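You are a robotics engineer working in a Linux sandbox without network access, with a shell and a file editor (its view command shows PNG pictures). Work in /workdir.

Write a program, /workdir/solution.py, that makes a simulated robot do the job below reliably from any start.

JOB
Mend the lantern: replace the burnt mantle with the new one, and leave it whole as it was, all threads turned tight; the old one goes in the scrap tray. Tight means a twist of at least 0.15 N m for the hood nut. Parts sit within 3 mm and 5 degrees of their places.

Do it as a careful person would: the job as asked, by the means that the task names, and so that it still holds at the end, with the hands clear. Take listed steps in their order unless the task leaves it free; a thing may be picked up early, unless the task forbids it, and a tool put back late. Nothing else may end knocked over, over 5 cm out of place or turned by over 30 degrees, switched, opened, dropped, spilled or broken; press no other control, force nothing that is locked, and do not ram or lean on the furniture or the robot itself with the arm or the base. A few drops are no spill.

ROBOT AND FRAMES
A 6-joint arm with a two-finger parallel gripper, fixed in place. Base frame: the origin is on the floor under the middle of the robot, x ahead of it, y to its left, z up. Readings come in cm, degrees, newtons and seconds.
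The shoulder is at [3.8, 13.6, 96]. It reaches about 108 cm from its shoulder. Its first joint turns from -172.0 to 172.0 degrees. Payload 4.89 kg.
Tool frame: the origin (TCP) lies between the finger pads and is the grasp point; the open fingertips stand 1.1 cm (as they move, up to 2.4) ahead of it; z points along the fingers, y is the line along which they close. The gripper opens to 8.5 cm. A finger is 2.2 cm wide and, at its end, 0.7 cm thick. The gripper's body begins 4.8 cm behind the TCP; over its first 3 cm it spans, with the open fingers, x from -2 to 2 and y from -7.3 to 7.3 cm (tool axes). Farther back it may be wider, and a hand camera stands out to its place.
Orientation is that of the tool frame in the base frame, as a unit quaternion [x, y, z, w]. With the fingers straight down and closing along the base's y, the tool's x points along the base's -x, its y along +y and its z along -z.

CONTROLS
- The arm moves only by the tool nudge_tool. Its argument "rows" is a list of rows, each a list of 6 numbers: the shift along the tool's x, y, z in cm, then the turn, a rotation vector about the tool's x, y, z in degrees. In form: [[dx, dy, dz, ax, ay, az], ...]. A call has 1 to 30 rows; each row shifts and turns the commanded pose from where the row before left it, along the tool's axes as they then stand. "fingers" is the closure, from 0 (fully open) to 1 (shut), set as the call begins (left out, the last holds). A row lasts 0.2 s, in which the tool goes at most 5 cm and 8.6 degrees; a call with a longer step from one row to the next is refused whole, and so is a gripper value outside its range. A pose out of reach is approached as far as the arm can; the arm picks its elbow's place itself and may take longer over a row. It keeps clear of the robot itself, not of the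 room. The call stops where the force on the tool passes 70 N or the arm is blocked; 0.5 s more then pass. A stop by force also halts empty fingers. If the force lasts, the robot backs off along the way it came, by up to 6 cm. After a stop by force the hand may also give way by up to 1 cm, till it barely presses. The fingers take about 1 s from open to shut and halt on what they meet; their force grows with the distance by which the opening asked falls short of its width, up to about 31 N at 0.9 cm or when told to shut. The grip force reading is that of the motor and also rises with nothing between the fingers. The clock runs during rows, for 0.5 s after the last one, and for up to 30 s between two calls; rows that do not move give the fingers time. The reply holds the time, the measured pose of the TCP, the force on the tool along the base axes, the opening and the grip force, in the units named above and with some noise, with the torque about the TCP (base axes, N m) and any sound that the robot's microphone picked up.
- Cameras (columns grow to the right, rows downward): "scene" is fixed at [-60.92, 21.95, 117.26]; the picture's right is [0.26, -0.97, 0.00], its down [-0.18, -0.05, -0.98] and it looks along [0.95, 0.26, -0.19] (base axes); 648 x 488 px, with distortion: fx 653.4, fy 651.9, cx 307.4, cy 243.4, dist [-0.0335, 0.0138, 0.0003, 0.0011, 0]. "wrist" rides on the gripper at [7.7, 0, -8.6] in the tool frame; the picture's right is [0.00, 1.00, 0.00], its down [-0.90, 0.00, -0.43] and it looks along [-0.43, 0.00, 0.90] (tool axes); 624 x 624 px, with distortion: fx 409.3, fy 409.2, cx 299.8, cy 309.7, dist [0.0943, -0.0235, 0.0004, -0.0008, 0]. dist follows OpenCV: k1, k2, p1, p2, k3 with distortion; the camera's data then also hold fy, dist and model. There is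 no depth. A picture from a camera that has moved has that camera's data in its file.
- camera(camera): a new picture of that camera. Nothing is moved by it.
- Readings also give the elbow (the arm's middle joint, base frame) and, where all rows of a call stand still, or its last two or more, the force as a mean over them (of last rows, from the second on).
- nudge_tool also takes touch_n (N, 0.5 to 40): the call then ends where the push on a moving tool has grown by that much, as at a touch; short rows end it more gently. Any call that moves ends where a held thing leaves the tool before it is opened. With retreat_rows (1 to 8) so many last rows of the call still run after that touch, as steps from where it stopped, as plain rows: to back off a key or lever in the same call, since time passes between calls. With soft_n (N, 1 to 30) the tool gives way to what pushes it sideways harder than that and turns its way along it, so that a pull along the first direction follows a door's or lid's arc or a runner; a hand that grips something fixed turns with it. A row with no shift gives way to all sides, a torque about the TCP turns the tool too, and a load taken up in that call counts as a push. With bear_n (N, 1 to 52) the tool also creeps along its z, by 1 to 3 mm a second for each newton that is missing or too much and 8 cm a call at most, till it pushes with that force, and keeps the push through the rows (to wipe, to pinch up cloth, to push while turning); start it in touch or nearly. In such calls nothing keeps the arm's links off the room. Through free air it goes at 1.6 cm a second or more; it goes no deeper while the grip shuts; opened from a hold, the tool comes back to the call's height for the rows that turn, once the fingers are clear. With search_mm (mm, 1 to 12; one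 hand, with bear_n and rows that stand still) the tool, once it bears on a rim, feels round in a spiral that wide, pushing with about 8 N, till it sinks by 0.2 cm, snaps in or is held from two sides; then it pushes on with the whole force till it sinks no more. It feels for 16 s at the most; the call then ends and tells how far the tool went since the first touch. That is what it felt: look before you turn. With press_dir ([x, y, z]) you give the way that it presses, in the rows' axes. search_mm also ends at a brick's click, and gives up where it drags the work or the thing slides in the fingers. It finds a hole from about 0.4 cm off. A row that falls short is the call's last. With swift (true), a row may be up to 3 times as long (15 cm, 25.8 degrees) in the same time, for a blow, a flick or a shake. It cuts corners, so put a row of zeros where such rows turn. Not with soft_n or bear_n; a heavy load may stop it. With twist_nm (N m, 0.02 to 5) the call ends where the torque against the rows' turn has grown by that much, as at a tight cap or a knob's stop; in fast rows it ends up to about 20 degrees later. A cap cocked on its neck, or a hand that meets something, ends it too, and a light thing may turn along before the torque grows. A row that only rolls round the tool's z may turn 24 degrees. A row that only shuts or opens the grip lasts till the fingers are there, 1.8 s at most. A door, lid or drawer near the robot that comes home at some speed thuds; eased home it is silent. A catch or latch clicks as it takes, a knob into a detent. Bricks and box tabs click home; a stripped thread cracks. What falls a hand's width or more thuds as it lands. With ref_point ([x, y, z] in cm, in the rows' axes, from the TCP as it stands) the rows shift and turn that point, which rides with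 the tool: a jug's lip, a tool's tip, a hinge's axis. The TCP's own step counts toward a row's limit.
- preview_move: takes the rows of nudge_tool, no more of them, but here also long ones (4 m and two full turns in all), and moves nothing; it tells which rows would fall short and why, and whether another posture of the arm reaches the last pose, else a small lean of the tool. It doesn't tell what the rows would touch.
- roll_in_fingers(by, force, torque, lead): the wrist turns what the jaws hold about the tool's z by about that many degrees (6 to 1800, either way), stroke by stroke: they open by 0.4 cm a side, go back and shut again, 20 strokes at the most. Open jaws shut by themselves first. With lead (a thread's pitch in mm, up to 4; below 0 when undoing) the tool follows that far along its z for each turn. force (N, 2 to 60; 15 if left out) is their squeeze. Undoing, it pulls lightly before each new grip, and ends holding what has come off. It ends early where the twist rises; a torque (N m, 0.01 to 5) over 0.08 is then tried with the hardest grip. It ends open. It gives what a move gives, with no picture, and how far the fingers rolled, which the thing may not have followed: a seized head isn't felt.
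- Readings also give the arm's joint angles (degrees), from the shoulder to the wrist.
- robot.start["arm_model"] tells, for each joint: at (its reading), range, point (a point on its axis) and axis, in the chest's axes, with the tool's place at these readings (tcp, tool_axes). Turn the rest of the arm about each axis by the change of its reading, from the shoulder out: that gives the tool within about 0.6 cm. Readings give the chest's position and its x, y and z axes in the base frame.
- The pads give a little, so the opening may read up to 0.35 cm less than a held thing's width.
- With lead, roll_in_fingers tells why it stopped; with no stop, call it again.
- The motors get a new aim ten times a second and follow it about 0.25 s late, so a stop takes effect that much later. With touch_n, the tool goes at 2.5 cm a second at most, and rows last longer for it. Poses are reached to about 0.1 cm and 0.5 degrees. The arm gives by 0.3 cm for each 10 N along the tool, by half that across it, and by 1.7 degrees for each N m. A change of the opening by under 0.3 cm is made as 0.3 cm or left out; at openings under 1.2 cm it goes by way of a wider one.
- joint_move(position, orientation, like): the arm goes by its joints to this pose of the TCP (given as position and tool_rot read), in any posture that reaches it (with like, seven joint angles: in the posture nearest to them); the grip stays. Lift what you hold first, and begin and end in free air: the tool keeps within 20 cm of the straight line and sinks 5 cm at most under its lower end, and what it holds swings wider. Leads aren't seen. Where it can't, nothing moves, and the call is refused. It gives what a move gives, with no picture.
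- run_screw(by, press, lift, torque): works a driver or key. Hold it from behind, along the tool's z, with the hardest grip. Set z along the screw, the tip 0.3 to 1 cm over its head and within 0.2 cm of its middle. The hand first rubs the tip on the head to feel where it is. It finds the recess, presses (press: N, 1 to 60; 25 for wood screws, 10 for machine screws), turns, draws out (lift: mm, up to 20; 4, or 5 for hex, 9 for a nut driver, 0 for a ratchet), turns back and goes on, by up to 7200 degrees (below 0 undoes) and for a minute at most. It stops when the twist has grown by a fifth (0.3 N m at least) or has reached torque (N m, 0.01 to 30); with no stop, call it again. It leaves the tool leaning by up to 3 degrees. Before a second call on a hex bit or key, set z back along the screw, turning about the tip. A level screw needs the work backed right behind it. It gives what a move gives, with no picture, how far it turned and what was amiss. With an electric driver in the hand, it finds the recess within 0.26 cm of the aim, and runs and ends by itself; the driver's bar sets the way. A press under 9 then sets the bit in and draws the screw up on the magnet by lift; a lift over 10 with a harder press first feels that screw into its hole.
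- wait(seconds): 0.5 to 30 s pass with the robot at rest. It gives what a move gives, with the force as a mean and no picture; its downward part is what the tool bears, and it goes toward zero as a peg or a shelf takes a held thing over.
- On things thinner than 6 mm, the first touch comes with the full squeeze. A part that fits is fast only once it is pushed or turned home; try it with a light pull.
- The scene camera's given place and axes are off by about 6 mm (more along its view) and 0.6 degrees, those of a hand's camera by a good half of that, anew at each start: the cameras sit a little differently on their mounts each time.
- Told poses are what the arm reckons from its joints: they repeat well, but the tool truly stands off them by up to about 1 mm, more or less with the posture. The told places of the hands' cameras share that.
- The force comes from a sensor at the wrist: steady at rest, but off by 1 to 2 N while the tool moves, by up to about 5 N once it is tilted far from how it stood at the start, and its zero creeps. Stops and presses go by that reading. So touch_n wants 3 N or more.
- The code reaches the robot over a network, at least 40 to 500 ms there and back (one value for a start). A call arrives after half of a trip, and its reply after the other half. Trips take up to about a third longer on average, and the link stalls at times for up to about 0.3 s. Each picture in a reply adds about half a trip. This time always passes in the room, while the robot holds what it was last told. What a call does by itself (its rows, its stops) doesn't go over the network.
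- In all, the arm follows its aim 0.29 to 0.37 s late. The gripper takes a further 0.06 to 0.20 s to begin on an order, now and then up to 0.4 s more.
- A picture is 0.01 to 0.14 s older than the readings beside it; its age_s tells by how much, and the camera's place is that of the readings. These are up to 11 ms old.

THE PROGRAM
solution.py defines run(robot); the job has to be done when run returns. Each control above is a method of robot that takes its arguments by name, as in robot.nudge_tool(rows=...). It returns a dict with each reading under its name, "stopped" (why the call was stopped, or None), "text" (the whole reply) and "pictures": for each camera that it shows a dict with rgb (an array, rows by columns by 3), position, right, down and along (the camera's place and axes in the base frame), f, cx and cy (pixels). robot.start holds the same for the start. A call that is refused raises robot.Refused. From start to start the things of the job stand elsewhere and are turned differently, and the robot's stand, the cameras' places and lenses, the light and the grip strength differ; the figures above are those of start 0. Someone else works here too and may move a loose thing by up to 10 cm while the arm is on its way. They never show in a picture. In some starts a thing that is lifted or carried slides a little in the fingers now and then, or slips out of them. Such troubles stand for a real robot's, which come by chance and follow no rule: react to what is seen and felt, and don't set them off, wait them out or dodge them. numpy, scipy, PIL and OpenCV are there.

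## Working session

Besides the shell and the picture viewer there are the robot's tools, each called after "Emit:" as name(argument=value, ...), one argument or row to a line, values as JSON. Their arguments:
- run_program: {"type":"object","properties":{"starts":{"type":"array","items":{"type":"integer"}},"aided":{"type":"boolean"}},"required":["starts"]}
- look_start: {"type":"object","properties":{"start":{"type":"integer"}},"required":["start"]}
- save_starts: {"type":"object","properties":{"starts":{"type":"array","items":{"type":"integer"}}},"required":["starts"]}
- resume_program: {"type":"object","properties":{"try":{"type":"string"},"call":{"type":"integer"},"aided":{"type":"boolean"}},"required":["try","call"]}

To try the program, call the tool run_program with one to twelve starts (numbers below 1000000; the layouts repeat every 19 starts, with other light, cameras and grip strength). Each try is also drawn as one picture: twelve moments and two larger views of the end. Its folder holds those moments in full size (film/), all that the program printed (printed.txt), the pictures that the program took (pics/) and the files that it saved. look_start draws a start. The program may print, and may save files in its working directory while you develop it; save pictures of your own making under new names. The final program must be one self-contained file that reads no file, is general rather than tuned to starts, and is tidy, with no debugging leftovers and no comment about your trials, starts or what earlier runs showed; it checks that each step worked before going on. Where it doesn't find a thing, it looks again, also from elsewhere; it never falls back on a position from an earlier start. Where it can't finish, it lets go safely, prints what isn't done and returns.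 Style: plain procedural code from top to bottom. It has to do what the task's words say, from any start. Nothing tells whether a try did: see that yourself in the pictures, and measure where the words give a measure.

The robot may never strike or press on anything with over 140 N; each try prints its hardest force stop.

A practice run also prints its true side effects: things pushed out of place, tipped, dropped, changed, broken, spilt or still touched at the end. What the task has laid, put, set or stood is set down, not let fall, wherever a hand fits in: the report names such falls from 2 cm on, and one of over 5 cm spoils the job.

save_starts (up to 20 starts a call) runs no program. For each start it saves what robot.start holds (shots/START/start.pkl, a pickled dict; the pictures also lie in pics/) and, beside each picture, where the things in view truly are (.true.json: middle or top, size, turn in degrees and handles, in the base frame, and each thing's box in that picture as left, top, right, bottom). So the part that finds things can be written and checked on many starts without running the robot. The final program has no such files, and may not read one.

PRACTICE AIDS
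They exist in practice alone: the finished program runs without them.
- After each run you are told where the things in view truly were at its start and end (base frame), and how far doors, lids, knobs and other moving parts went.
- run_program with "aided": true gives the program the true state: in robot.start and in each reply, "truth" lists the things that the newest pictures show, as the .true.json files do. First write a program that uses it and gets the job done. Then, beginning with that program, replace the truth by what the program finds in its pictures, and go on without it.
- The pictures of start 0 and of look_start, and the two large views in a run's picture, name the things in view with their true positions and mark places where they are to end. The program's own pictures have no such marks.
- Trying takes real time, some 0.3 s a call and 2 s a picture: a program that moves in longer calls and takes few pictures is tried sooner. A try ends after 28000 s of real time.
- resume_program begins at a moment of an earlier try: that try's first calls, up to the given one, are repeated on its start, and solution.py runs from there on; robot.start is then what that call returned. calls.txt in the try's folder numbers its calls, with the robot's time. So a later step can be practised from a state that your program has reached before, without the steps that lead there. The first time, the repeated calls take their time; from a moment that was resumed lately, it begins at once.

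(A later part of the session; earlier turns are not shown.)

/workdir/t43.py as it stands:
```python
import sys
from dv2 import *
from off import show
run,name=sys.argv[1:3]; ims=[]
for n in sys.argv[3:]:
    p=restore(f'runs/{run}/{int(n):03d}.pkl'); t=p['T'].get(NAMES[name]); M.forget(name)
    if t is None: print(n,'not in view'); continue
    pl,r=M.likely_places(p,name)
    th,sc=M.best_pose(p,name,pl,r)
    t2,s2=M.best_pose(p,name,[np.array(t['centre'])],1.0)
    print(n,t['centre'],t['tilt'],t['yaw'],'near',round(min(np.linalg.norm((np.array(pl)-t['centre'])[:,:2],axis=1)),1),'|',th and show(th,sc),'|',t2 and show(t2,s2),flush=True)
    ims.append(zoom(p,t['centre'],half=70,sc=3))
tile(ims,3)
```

Emit:
run_program(
  starts=[140,141,142,143,144,145],
  aided=true,
)

```text
start 140: the program ran to its end; ended at 654 s after 295 calls; force stops 0; side effects: none; picture: runs/046_start140/film.png
truly, at the start (base frame, cm): new mantle middle [22.6, 68.6, 75.8], turned 68.0 degrees; glass globe middle [48.0, 68.5, 84.1], turned 0.0 degrees; heat cap middle [48.0, 68.5, 88.6], turned 0.0 degrees; lantern hood middle [48.0, 68.5, 90.3], turned 0.0 degrees; hood nut middle [48.0, 68.5, 92.8], turned 0.0 degrees; burnt mantle middle [48.0, 68.5, 83.6], turned 0.0 degrees; scrap top [70.0, 63.5, 73.9], turned 0.0 degrees
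truly, at the end (base frame, cm): new mantle middle [22.6, 68.6, 75.8], turned 68.0 degrees; glass globe middle [46.0, 56.5, 77.5], turned 1.0 degrees; heat cap middle [56.0, 58.4, 74.6], turned 0.0 degrees; lantern hood middle [32.0, 76.5, 75.2], turned 13.0 degrees; hood nut middle [35.8, 62.4, 74.3], turned 126.0 degrees; burnt mantle middle [72.8, 56.8, 75.3], turned 73.0 degrees; scrap top [69.9, 62.0, 73.9], turned -18.0 degrees; scrap tray middle [69.9, 62.0, 75.0], turned -18.0 degrees; lantern base middle [48.0, 68.5, 83.3], turned 0.0 degrees; mending board middle [48.0, 68.5, 72.7], turned 0.0 degrees
238 s: the hood nut is on the board.
DROP hood [-12.8, 6.4, 25.1]
265 s: starting over with the hood: it slipped out of the fingers.
SHOVE hood [-12.5, 6.0, 1.7] 0
SHOVED hood [-16.3, 2.1, 1.7] 0
376 s: starting over with the hood: it slipped out of the fingers.
447 s: the hood is on the board.
484 s: the heat cap is on the board.
524 s: the globe is on the board.
DROP burnt [18.8, -9.8, 30.0]
561 s: starting over with the burnt mantle: it slipped out of the fingers.
SHOVE burnt [24.8, -8.6, 1.9] 90
611 s: starting over with the burnt mantle: the fingers met something on the way down.
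Stopped: the burnt mantle can't be reached. Not done: the burnt mantle to the tray, the new mantle to the rod, the globe to the rod, the heat cap to the rod, the hood to the rod, the hood nut to the rod.

start 141: the program ran to its end; ended at 1037 s after 525 calls; force stops 0; side effects: ln old mantle was dropped, not set down; picture: runs/046_start141/film.png
truly, at the start (base frame, cm): new mantle middle [31.1, 61.8, 75.8], turned 133.0 degrees; glass globe middle [43.0, 58.5, 84.1], turned 0.0 degrees; heat cap middle [43.0, 58.5, 88.6], turned 0.0 degrees; lantern hood middle [43.0, 58.5, 90.3], turned 0.0 degrees; hood nut middle [43.0, 58.5, 92.8], turned 0.0 degrees; burnt mantle middle [43.0, 58.5, 83.6], turned 0.0 degrees
truly, at the end (base frame, cm): new mantle middle [42.7, 58.4, 83.6], turned 121.0 degrees; glass globe middle [42.7, 58.4, 84.1], turned 0.0 degrees; heat cap middle [42.7, 58.4, 88.6], turned -12.0 degrees; lantern hood middle [42.7, 58.4, 90.3], turned 3.0 degrees; hood nut middle [42.7, 58.4, 92.8], turned -37.0 degrees; burnt mantle middle [64.9, 53.2, 75.3], turned -146.0 degrees; scrap top [65.2, 53.6, 73.9], turned 0.0 degrees; lantern base middle [42.7, 58.4, 83.3], turned -2.0 degrees; mending board middle [43.0, 58.5, 72.7], turned 0.0 degrees; scrap tray middle [65.2, 53.6, 75.0], turned 0.0 degrees
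222 s: the hood nut is on the board.
DROP hood [-14.2, -2.7, 25.1]
249 s: starting over with the hood: it slipped out of the fingers.
SHOVE hood [-14.6, -2.5, 1.7] 0
SHOVED hood [-19.1, -5.2, 1.7] 0
378 s: the hood is on the board.
412 s: the heat cap is on the board.
454 s: the globe is on the board.
DROP burnt [15.7, -8.3, 29.1]
485 s: starting over with the burnt mantle: it slipped out of the fingers.
SHOVE burnt [22.0, -5.3, 1.9] 90
no shove
SHOVED burnt [21.9, -5.3, 1.9] 90
545 s: the burnt mantle is found in its place.
DROP mantle [-12.2, 2.8, 14.7]
572 s: starting over with the new mantle: it slipped out of the fingers.
688 s: the new mantle is on the rod.
DROP globe [8.1, -9.8, 27.4]
712 s: starting over with the globe: it slipped out of the fingers.
791 s: the globe is on the rod.
832 s: the heat cap is on the rod.
875 s: the hood is on the rod.
The nut is tight with 0.29 N m, -0.00 cm from its first height.
1036 s: the hood nut is on the rod.
The lantern is mended.

start 142: the program ran to its end; ended at 1069 s after 528 calls; force stops 0; side effects: none; picture: runs/046_start142/film.png
truly, at the start (base frame, cm): new mantle middle [9.5, 67.7, 75.8], turned 92.0 degrees; glass globe middle [38.0, 73.5, 84.1], turned 0.0 degrees; lantern hood middle [38.0, 73.5, 90.3], turned 0.0 degrees; hood nut middle [38.0, 73.5, 92.8], turned 0.0 degrees; burnt mantle middle [38.0, 73.5, 83.6], turned 0.0 degrees; scrap top [60.0, 68.5, 73.9], turned 0.0 degrees
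truly, at the end (base frame, cm): new mantle middle [38.1, 73.5, 83.6], turned 129.0 degrees; glass globe middle [38.0, 73.5, 84.1], turned 0.0 degrees; lantern hood middle [38.1, 73.5, 90.3], turned -6.0 degrees; hood nut middle [38.1, 73.5, 92.8], turned 107.0 degrees; burnt mantle middle [60.1, 68.6, 76.2], turned -6.0 degrees; scrap top [60.0, 68.5, 73.9], turned 0.0 degrees; lantern base middle [38.1, 73.5, 83.3], turned 0.0 degrees; mending board middle [38.0, 73.5, 72.7], turned 0.0 degrees; scrap tray middle [60.0, 68.5, 75.0], turned 0.0 degrees
216 s: the hood nut is on the board.
DROP hood [-20.0, 6.0, 23.2]
240 s: starting over with the hood: it slipped out of the fingers.
SHOVE hood [-20.1, 6.1, 1.7] 0
SHOVED hood [-19.0, 3.1, 1.7] 0
365 s: the hood is on the board.
400 s: the heat cap is on the board.
440 s: the globe is on the board.
DROP burnt [-0.3, -0.6, 24.5]
468 s: starting over with the burnt mantle: it slipped out of the fingers.
530 s: the burnt mantle is in the tray.
DROP mantle [-18.1, -4.1, 24.1]
558 s: starting over with the new mantle: it slipped out of the fingers.
SHOVE mantle [-23.1, -13.4, 1.5] 90
SHOVED mantle [-25.8, -8.6, 1.5] 90
741 s: the new mantle is on the rod.
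DROP globe [-2.0, -11.8, 19.8]
762 s: starting over with the globe: it slipped out of the fingers.
840 s: the globe is on the rod.
881 s: the heat cap is on the rod.
918 s: the hood is on the rod.
The nut is tight with 0.29 N m, -0.00 cm from its first height.
1067 s: the hood nut is on the rod.
The lantern is mended.

start 143: the program ran to its end; ended at 1048 s after 519 calls; force stops 0; side effects: ln old mantle was dropped, not set down; picture: runs/046_start143/film.png
truly, at the start (base frame, cm): new mantle middle [19.2, 83.1, 75.8], turned -40.0 degrees; glass globe middle [33.0, 78.5, 84.1], turned 0.0 degrees; heat cap middle [33.0, 78.5, 88.6], turned 0.0 degrees; lantern hood middle [33.0, 78.5, 90.3], turned 0.0 degrees; hood nut middle [33.0, 78.5, 92.8], turned 0.0 degrees; burnt mantle middle [33.0, 78.5, 83.6], turned 0.0 degrees; scrap top [55.0, 73.5, 73.9], turned 0.0 degrees
truly, at the end (base frame, cm): new mantle middle [33.0, 78.6, 83.6], turned -46.0 degrees; glass globe middle [33.0, 78.6, 84.1], turned -1.0 degrees; heat cap middle [32.9, 78.6, 88.6], turned 3.0 degrees; lantern hood middle [32.9, 78.6, 90.3], turned -7.0 degrees; hood nut middle [33.0, 78.6, 92.8], turned 114.0 degrees; burnt mantle middle [57.9, 70.7, 75.4], turned 104.0 degrees; scrap top [54.9, 74.7, 73.9], turned 2.0 degrees; lantern base middle [33.0, 78.6, 83.3], turned 0.0 degrees; mending board middle [33.0, 78.5, 72.7], turned 0.0 degrees; scrap tray middle [54.9, 74.7, 75.0], turned 2.0 degrees
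237 s: the hood nut is on the board.
DROP hood [-17.8, 2.2, 25.1]
260 s: starting over with the hood: it slipped out of the fingers.
SHOVE hood [-17.8, 2.3, 3.9] 30
SHOVED hood [-17.8, 2.3, 3.9] 30
417 s: the hood is on the board.
454 s: the heat cap is on the board.
497 s: the globe is on the board.
DROP burnt [20.1, -10.7, 30.0]
525 s: starting over with the burnt mantle: it slipped out of the fingers.
SHOVE burnt [24.2, -7.7, 1.9] 90
574 s: starting over with the burnt mantle: the fingers met something on the way down.
607 s: the burnt mantle is found in its place.
DROP mantle [-15.8, -2.4, 24.1]
637 s: starting over with the new mantle: it slipped out of the fingers.
715 s: the new mantle is on the rod.
DROP globe [-2.0, -12.0, 29.2]
738 s: starting over with the globe: it slipped out of the fingers.
814 s: the globe is on the rod.
852 s: the heat cap is on the rod.
891 s: the hood is on the rod.
The nut is tight with 0.31 N m, -0.01 cm from its first height.
1046 s: the hood nut is on the rod.
The lantern is mended.

start 144: the program ran to its end; ended at 1085 s after 613 calls; force stops 0; side effects: none; picture: runs/046_start144/film.png
truly, at the start (base frame, cm): new mantle middle [17.7, 53.9, 75.8], turned -120.0 degrees; glass globe middle [43.0, 58.5, 84.1], turned 0.0 degrees; lantern hood middle [43.0, 58.5, 90.3], turned 0.0 degrees; hood nut middle [43.0, 58.5, 92.8], turned 0.0 degrees; burnt mantle middle [43.0, 58.5, 83.6], turned 0.0 degrees; scrap top [65.0, 53.5, 73.9], turned 0.0 degrees
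truly, at the end (base frame, cm): new mantle middle [42.9, 58.4, 83.6], turned -91.0 degrees; glass globe middle [43.0, 58.5, 84.1], turned 0.0 degrees; lantern hood middle [43.0, 58.6, 90.3], turned 3.0 degrees; hood nut middle [43.0, 58.5, 92.8], turned 99.0 degrees; burnt mantle middle [65.3, 53.7, 75.3], turned -14.0 degrees; scrap top [65.0, 53.5, 73.9], turned 0.0 degrees; lantern base middle [43.0, 58.5, 83.3], turned 0.0 degrees; mending board middle [43.0, 58.5, 72.7], turned 0.0 degrees; scrap tray middle [65.0, 53.5, 75.0], turned 0.0 degrees
203 s: the hood nut is on the board.
DROP hood [-12.0, -10.0, 15.7]
226 s: starting over with the hood: it slipped out of the fingers.
SHOVE hood [-11.9, -10.0, 1.7] 0
SHOVED hood [-12.7, -8.5, 1.7] 0
330 s: the hood is on the board.
361 s: the heat cap is on the board.
394 s: the globe is on the board.
DROP burnt [2.9, -2.2, 25.5]
424 s: starting over with the burnt mantle: it slipped out of the fingers.
SHOVE burnt [-2.4, -11.1, 1.5] 90
SHOVED burnt [-2.5, -11.1, 1.5] 90
535 s: the burnt mantle is in the tray.
DROP mantle [-18.4, -3.9, 24.1]
555 s: starting over with the new mantle: it slipped out of the fingers.
SHOVE mantle [-13.0, 0.5, 1.5] 90
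SHOVED mantle [-18.7, 2.1, 1.5] 90
717 s: the new mantle is on the rod.
DROP globe [-35.9, 2.0, 27.4]
738 s: starting over with the globe: it slipped out of the fingers.
813 s: the globe is on the rod.
850 s: the heat cap is on the rod.
881 s: the hood is on the rod.
891 s: starting over with the hood nut: it isn't where it was.
The nut is tight with 0.30 N m, -0.00 cm from its first height.
1083 s: the hood nut is on the rod.
The lantern is mended.

start 145: the program ran to its end; ended at 494 s after 196 calls; force stops 0; side effects: none; picture: runs/046_start145/film.png
truly, at the start (base frame, cm): new mantle middle [8.2, 58.4, 75.8], turned -115.0 degrees; glass globe middle [33.0, 68.5, 84.1], turned 0.0 degrees; heat cap middle [33.0, 68.5, 88.6], turned 0.0 degrees; lantern hood middle [33.0, 68.5, 90.3], turned 0.0 degrees; hood nut middle [33.0, 68.5, 92.8], turned 0.0 degrees; burnt mantle middle [33.0, 68.5, 83.6], turned 0.0 degrees; scrap top [55.0, 63.5, 73.9], turned 0.0 degrees
truly, at the end (base frame, cm): new mantle middle [8.2, 58.4, 75.8], turned -115.0 degrees; glass globe middle [33.0, 68.5, 84.1], turned 0.0 degrees; heat cap middle [33.0, 68.5, 88.6], turned 0.0 degrees; lantern hood middle [11.5, 68.4, 75.2], turned -175.0 degrees; hood nut middle [21.0, 74.5, 74.3], turned -89.0 degrees; burnt mantle middle [33.0, 68.5, 83.6], turned 0.0 degrees; scrap top [55.0, 63.5, 73.9], turned 0.0 degrees; lantern base middle [33.0, 68.5, 83.3], turned 0.0 degrees; scrap tray middle [55.0, 63.5, 75.0], turned 0.0 degrees; mending board middle [33.0, 68.5, 72.7], turned 0.0 degrees
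218 s: the hood nut is on the board.
DROP hood [-7.6, -0.0, 25.1]
242 s: starting over with the hood: it slipped out of the fingers.
Stopped: the hood isn't to be found. Not done: the hood to the board, the heat cap to the board, the globe to the board, the burnt mantle to the tray, the new mantle to the rod, the globe to the rod, the heat cap to the rod, the hood to the rod, the hood nut to the rod.
```

```bash
cd /workdir && ls runs/046_start145/*.pkl | wc -l; OMP_NUM_THREADS=1 python3 t43.py 046_start145 hood 16 17 18 19 20 21
```

```text
44
16 [11.5, 68.4, 75.2] 180 -175.0 near 0.5 | [12.57 66.98 78.3 ] tilt 47 yaw -56 score 0.56 | [11.91 67.97 75.17] tilt 0 yaw 0 score 0.38
17 [11.5, 68.4, 75.2] 180 -175.0 near 1.2 | [11.95 66.64 78.27] tilt 47 yaw -79 score 0.58 | [11.78 67.41 77.7 ] tilt 35 yaw -79 score 0.56
18 [11.5, 68.4, 75.2] 180 -175.0 near 1.5 | [13.33 69.59 76.34] tilt 14 yaw -9 score 0.32 | [11.5  68.12 76.79] tilt 20 yaw -108 score 0.30
19 [11.5, 68.4, 75.2] 180 -175.0 near 1.2 | [11.99 66.93 78.1 ] tilt 43 yaw -75 score 0.57 | [11.77 67.65 77.48] tilt 31 yaw -76 score 0.59
20 [11.5, 68.4, 75.2] 180 -175.0 near 1.2 | [11.9  66.65 78.26] tilt 47 yaw -81 score 0.56 | [11.77 67.42 77.71] tilt 35 yaw -81 score 0.54
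21 [11.5, 68.4, 75.2] 180 -175.0 near 1.5 | [11.45 68.56 77.71] tilt 3 yaw -97 score 0.45 | [11.47 68.56 77.73] tilt 3 yaw -91 score 0.46
```

```bash
cd /workdir && for r in 144 143 142; do grep -v refit runs/046_start$r/log.txt | grep -A2 "SHOVE " | grep -v "^--" | cut -c1-170; done
```

```text
 254.2 PRINT SHOVE hood [-11.9, -10.0, 1.7] 0
 273.3   stop stopped in row 12: the force on the tool changed by as much    [32.83, 44.75, 75.91] [-0.7, 1.1, 0.1] 0.01 0.0
 280.4 look 19 look_from_above<lookouts [39.71, 53.65, 103.47] [57.0, -0.0]
 450.2 PRINT SHOVE burnt [-2.4, -11.1, 1.5] 90
 468.9   stop stopped in row 3: the force on the tool changed by as much a   [44.3, 50.81, 75.89] [-0.1, 0.5, -0.3] 0.03 0.0
 477.2 look 40 look_from_above<lookouts [39.52, 53.44, 103.39] [57.0, -0.0]
 581.5 PRINT SHOVE mantle [-13.0, 0.5, 1.5] 90
 609.4 look 57 look_from_above<lookouts [39.68, 53.41, 103.26] [57.0, -0.0]
 611.3 look 58 find<find [43.02, 58.37, 96.78] [57.0, -0.0]
 291.6 PRINT SHOVE hood [-17.8, 2.3, 3.9] 30
 314.6   stop stopped in row 3: the force on the tool changed by as much a   [19.14, 72.8, 75.91] [0.1, 0.3, 0.0] 0.01 0.0
 323.3 look 22 look_from_above<lookouts [31.1, 73.05, 103.52] [71.0, -0.0]
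 555.0 PRINT SHOVE burnt [24.2, -7.7, 1.9] 90
 573.5   stop stopped in row 12: the force on the tool changed by as much    [55.84, 75.64, 76.54] [-0.1, -0.1, 0.4] 0.03 0.0
 573.5 PRINT 574 s: starting over with the burnt mantle: the fingers met something on the way down.
 273.9 PRINT SHOVE hood [-20.1, 6.1, 1.7] 0
 295.7   stop stopped in row 15: the force on the tool changed by as much    [16.94, 82.13, 75.89] [0.1, -0.6, 0.2] 0.0 0.0
 304.4 look 19 look_from_above<lookouts [35.71, 68.11, 103.48] [66.0, -0.0]
 588.9 PRINT SHOVE mantle [-23.1, -13.4, 1.5] 90
 620.4 look 49 look_from_above<lookouts [35.64, 68.16, 103.31] [66.0, -0.0]
 622.8 look 50 find<find [38.05, 73.66, 96.85] [66.0, -0.0]
```

```bash
cd /workdir; wc -l main.py; grep -n "touch_n=4\|-1.5\|def " main.py
```

```text
1454 main.py
86:def unit(v):
90:def heading(yaw):
94:def yaw_of(v):
98:def turn(rotvec):
102:def down(yaw, lean=0.0):
107:def tip_ahead(width):
112:def part(name, foot, axis=UP):
116:def stack(foot, heights):
121:def middle(thing):
125:def tilt_of(thing):
129:def extent(thing, way):
136:def shifted(thing, change):
142:def beyond(area, points):
147:def ground(points):
153:def grounded(name, place, axis):
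159:def resting(name, place, axis=UP):
166:def level_grid(centre, radius, step):
173:def project(pic, points):
184:def rays(pic, pixels):
191:def sample(image, pixels):
199:def mounted(pic, fix):
204:def prepare(raw, hand=None):
224:def strength(pic, name, pixels, normals):
231:def inside(thing, points):
246:def in_view(pic, points):
268:def in_sight(pic, points, things):
282:def outline(pic, thing, others, gap=4.0):
313:def match(pic, thing, others, reach):
329:def views(pic, things, others=()):
334:def share_on_lines(scene):
345:def fit(scene, sigma, reaches=(6, 4, 2.5, 2)):
354:        def misses(v):
366:def refit(pic, things, ways, others=(), reaches=(6, 4, 2.5, 2)):
373:def slide_to_lines(pic, thing, others, radius, plane=LEVEL):
383:def coloured_like(pic, name, points):
397:def spot_lantern(pic):
408:                      + [(0, y, z, -1.5) for y, z in ((-5.9, 15.3), (5.9, 15.3), (-7.2, 2.5), (7.2, 2.5), (0, 19.3))])
427:def spot_area(pics, name, heights=(0,)):
443:def spot_tray(pics):
448:def known_things(but=None):
454:def fit_resting(pic, thing):
471:def likely_places(pic, name):
497:def colour_score(pic, thing):
505:def fit_leaning(pic, thing):
517:def likely_poses(pic, name, tilts, places, radius):
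528:def best_pose(pic, name, places, radius):
541:def in_full_sight(pic, thing, others):
546:def spot_part(pic, name, least):
554:def tool_now():
559:def wrist_angle():
563:def yaw_and_lean():
570:def fell_short():
574:def nudge(rows, **options):
587:def move(p, yaw=None, lean=None, step=4.0, **options):
601:def go(p, yaw=None, lean=None, step=4.0):
607:def feel(rise, step, touch=4):
612:def settle():
624:def jaws(width):
629:def roll(angle, rise=0.0, **options):
635:def held_part(p, R):
640:def take_as_held(thing, width):
646:def hang(p, thing=None):
651:def clear_height(p, thing=None):
656:def rise_clear(*poses):
664:def travel(p, yaw, lean):
676:def arm_at(angles):
688:def posture(p, yaw, lean):
706:def within_reach(p, yaw):
716:def obstacles(but=()):
734:def gaps_to(cylinders, points):
739:def room_for(thing, p, yaw, lean, width):
764:def tips_below(lean):
769:def grip_place(thing, yaw, lean, width, offset):
783:def easy_yaws(first=None, every=15):
790:def holds_on(thing, leans, offsets=(0,)):
806:def roomiest(holds, things, least):
818:def place_for_held(place, yaw, lean):
825:def free_place(yaws, lean):
854:def look():
859:def look_from_above(place, yaw):
870:def look_closely(thing):
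882:def lookouts(first):
893:def measure_lantern(pic, perhaps=()):
899:    def fitted(foot):
914:def measure_held(pic):
934:def spot_on_rod(pic, name, heights):
946:def where(name):
953:def forget(name):
958:def measure(name, radius):
972:def find_on_table(name, first):
988:def find(name):
1007:def find_tray(pics):
1019:def find_lantern(start):
1044:def align(pics):
1057:def calibrate(pics):
1059:    def scene(v):
1069:def touch_nut(doubt):
1081:def survey():
1118:def stroke_to(limit):
1123:def grip_nut():
1135:def unscrew():
1153:def screw_down():
1192:def pick(name, hold):
1225:def release():
1230:def set_down(place, yaw, lean):
1244:def park(yaws=None, lean=None):
1253:def seen_in_tray(name):
1257:    return score > SEEN and beyond(S["tray"], middle(thing)) < -1.5
1260:def put_in_tray():
1269:def put_on_rod():
1274:    def height():
1322:def righting_holds(thing):
1337:def shove(name):
1356:    move(start + 8 * way, step=0.4, touch_n=4)
1362:def rearrange(name):
1379:def direct_hold(name, goal):
1391:def bring(name, goal):
1401:                if {"rod": seated, "tray": beyond(S["tray"], middle(where(name))) < -1.5}.get(goal):
1422:def let_go_and_withdraw():
1436:def run(robot):
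```

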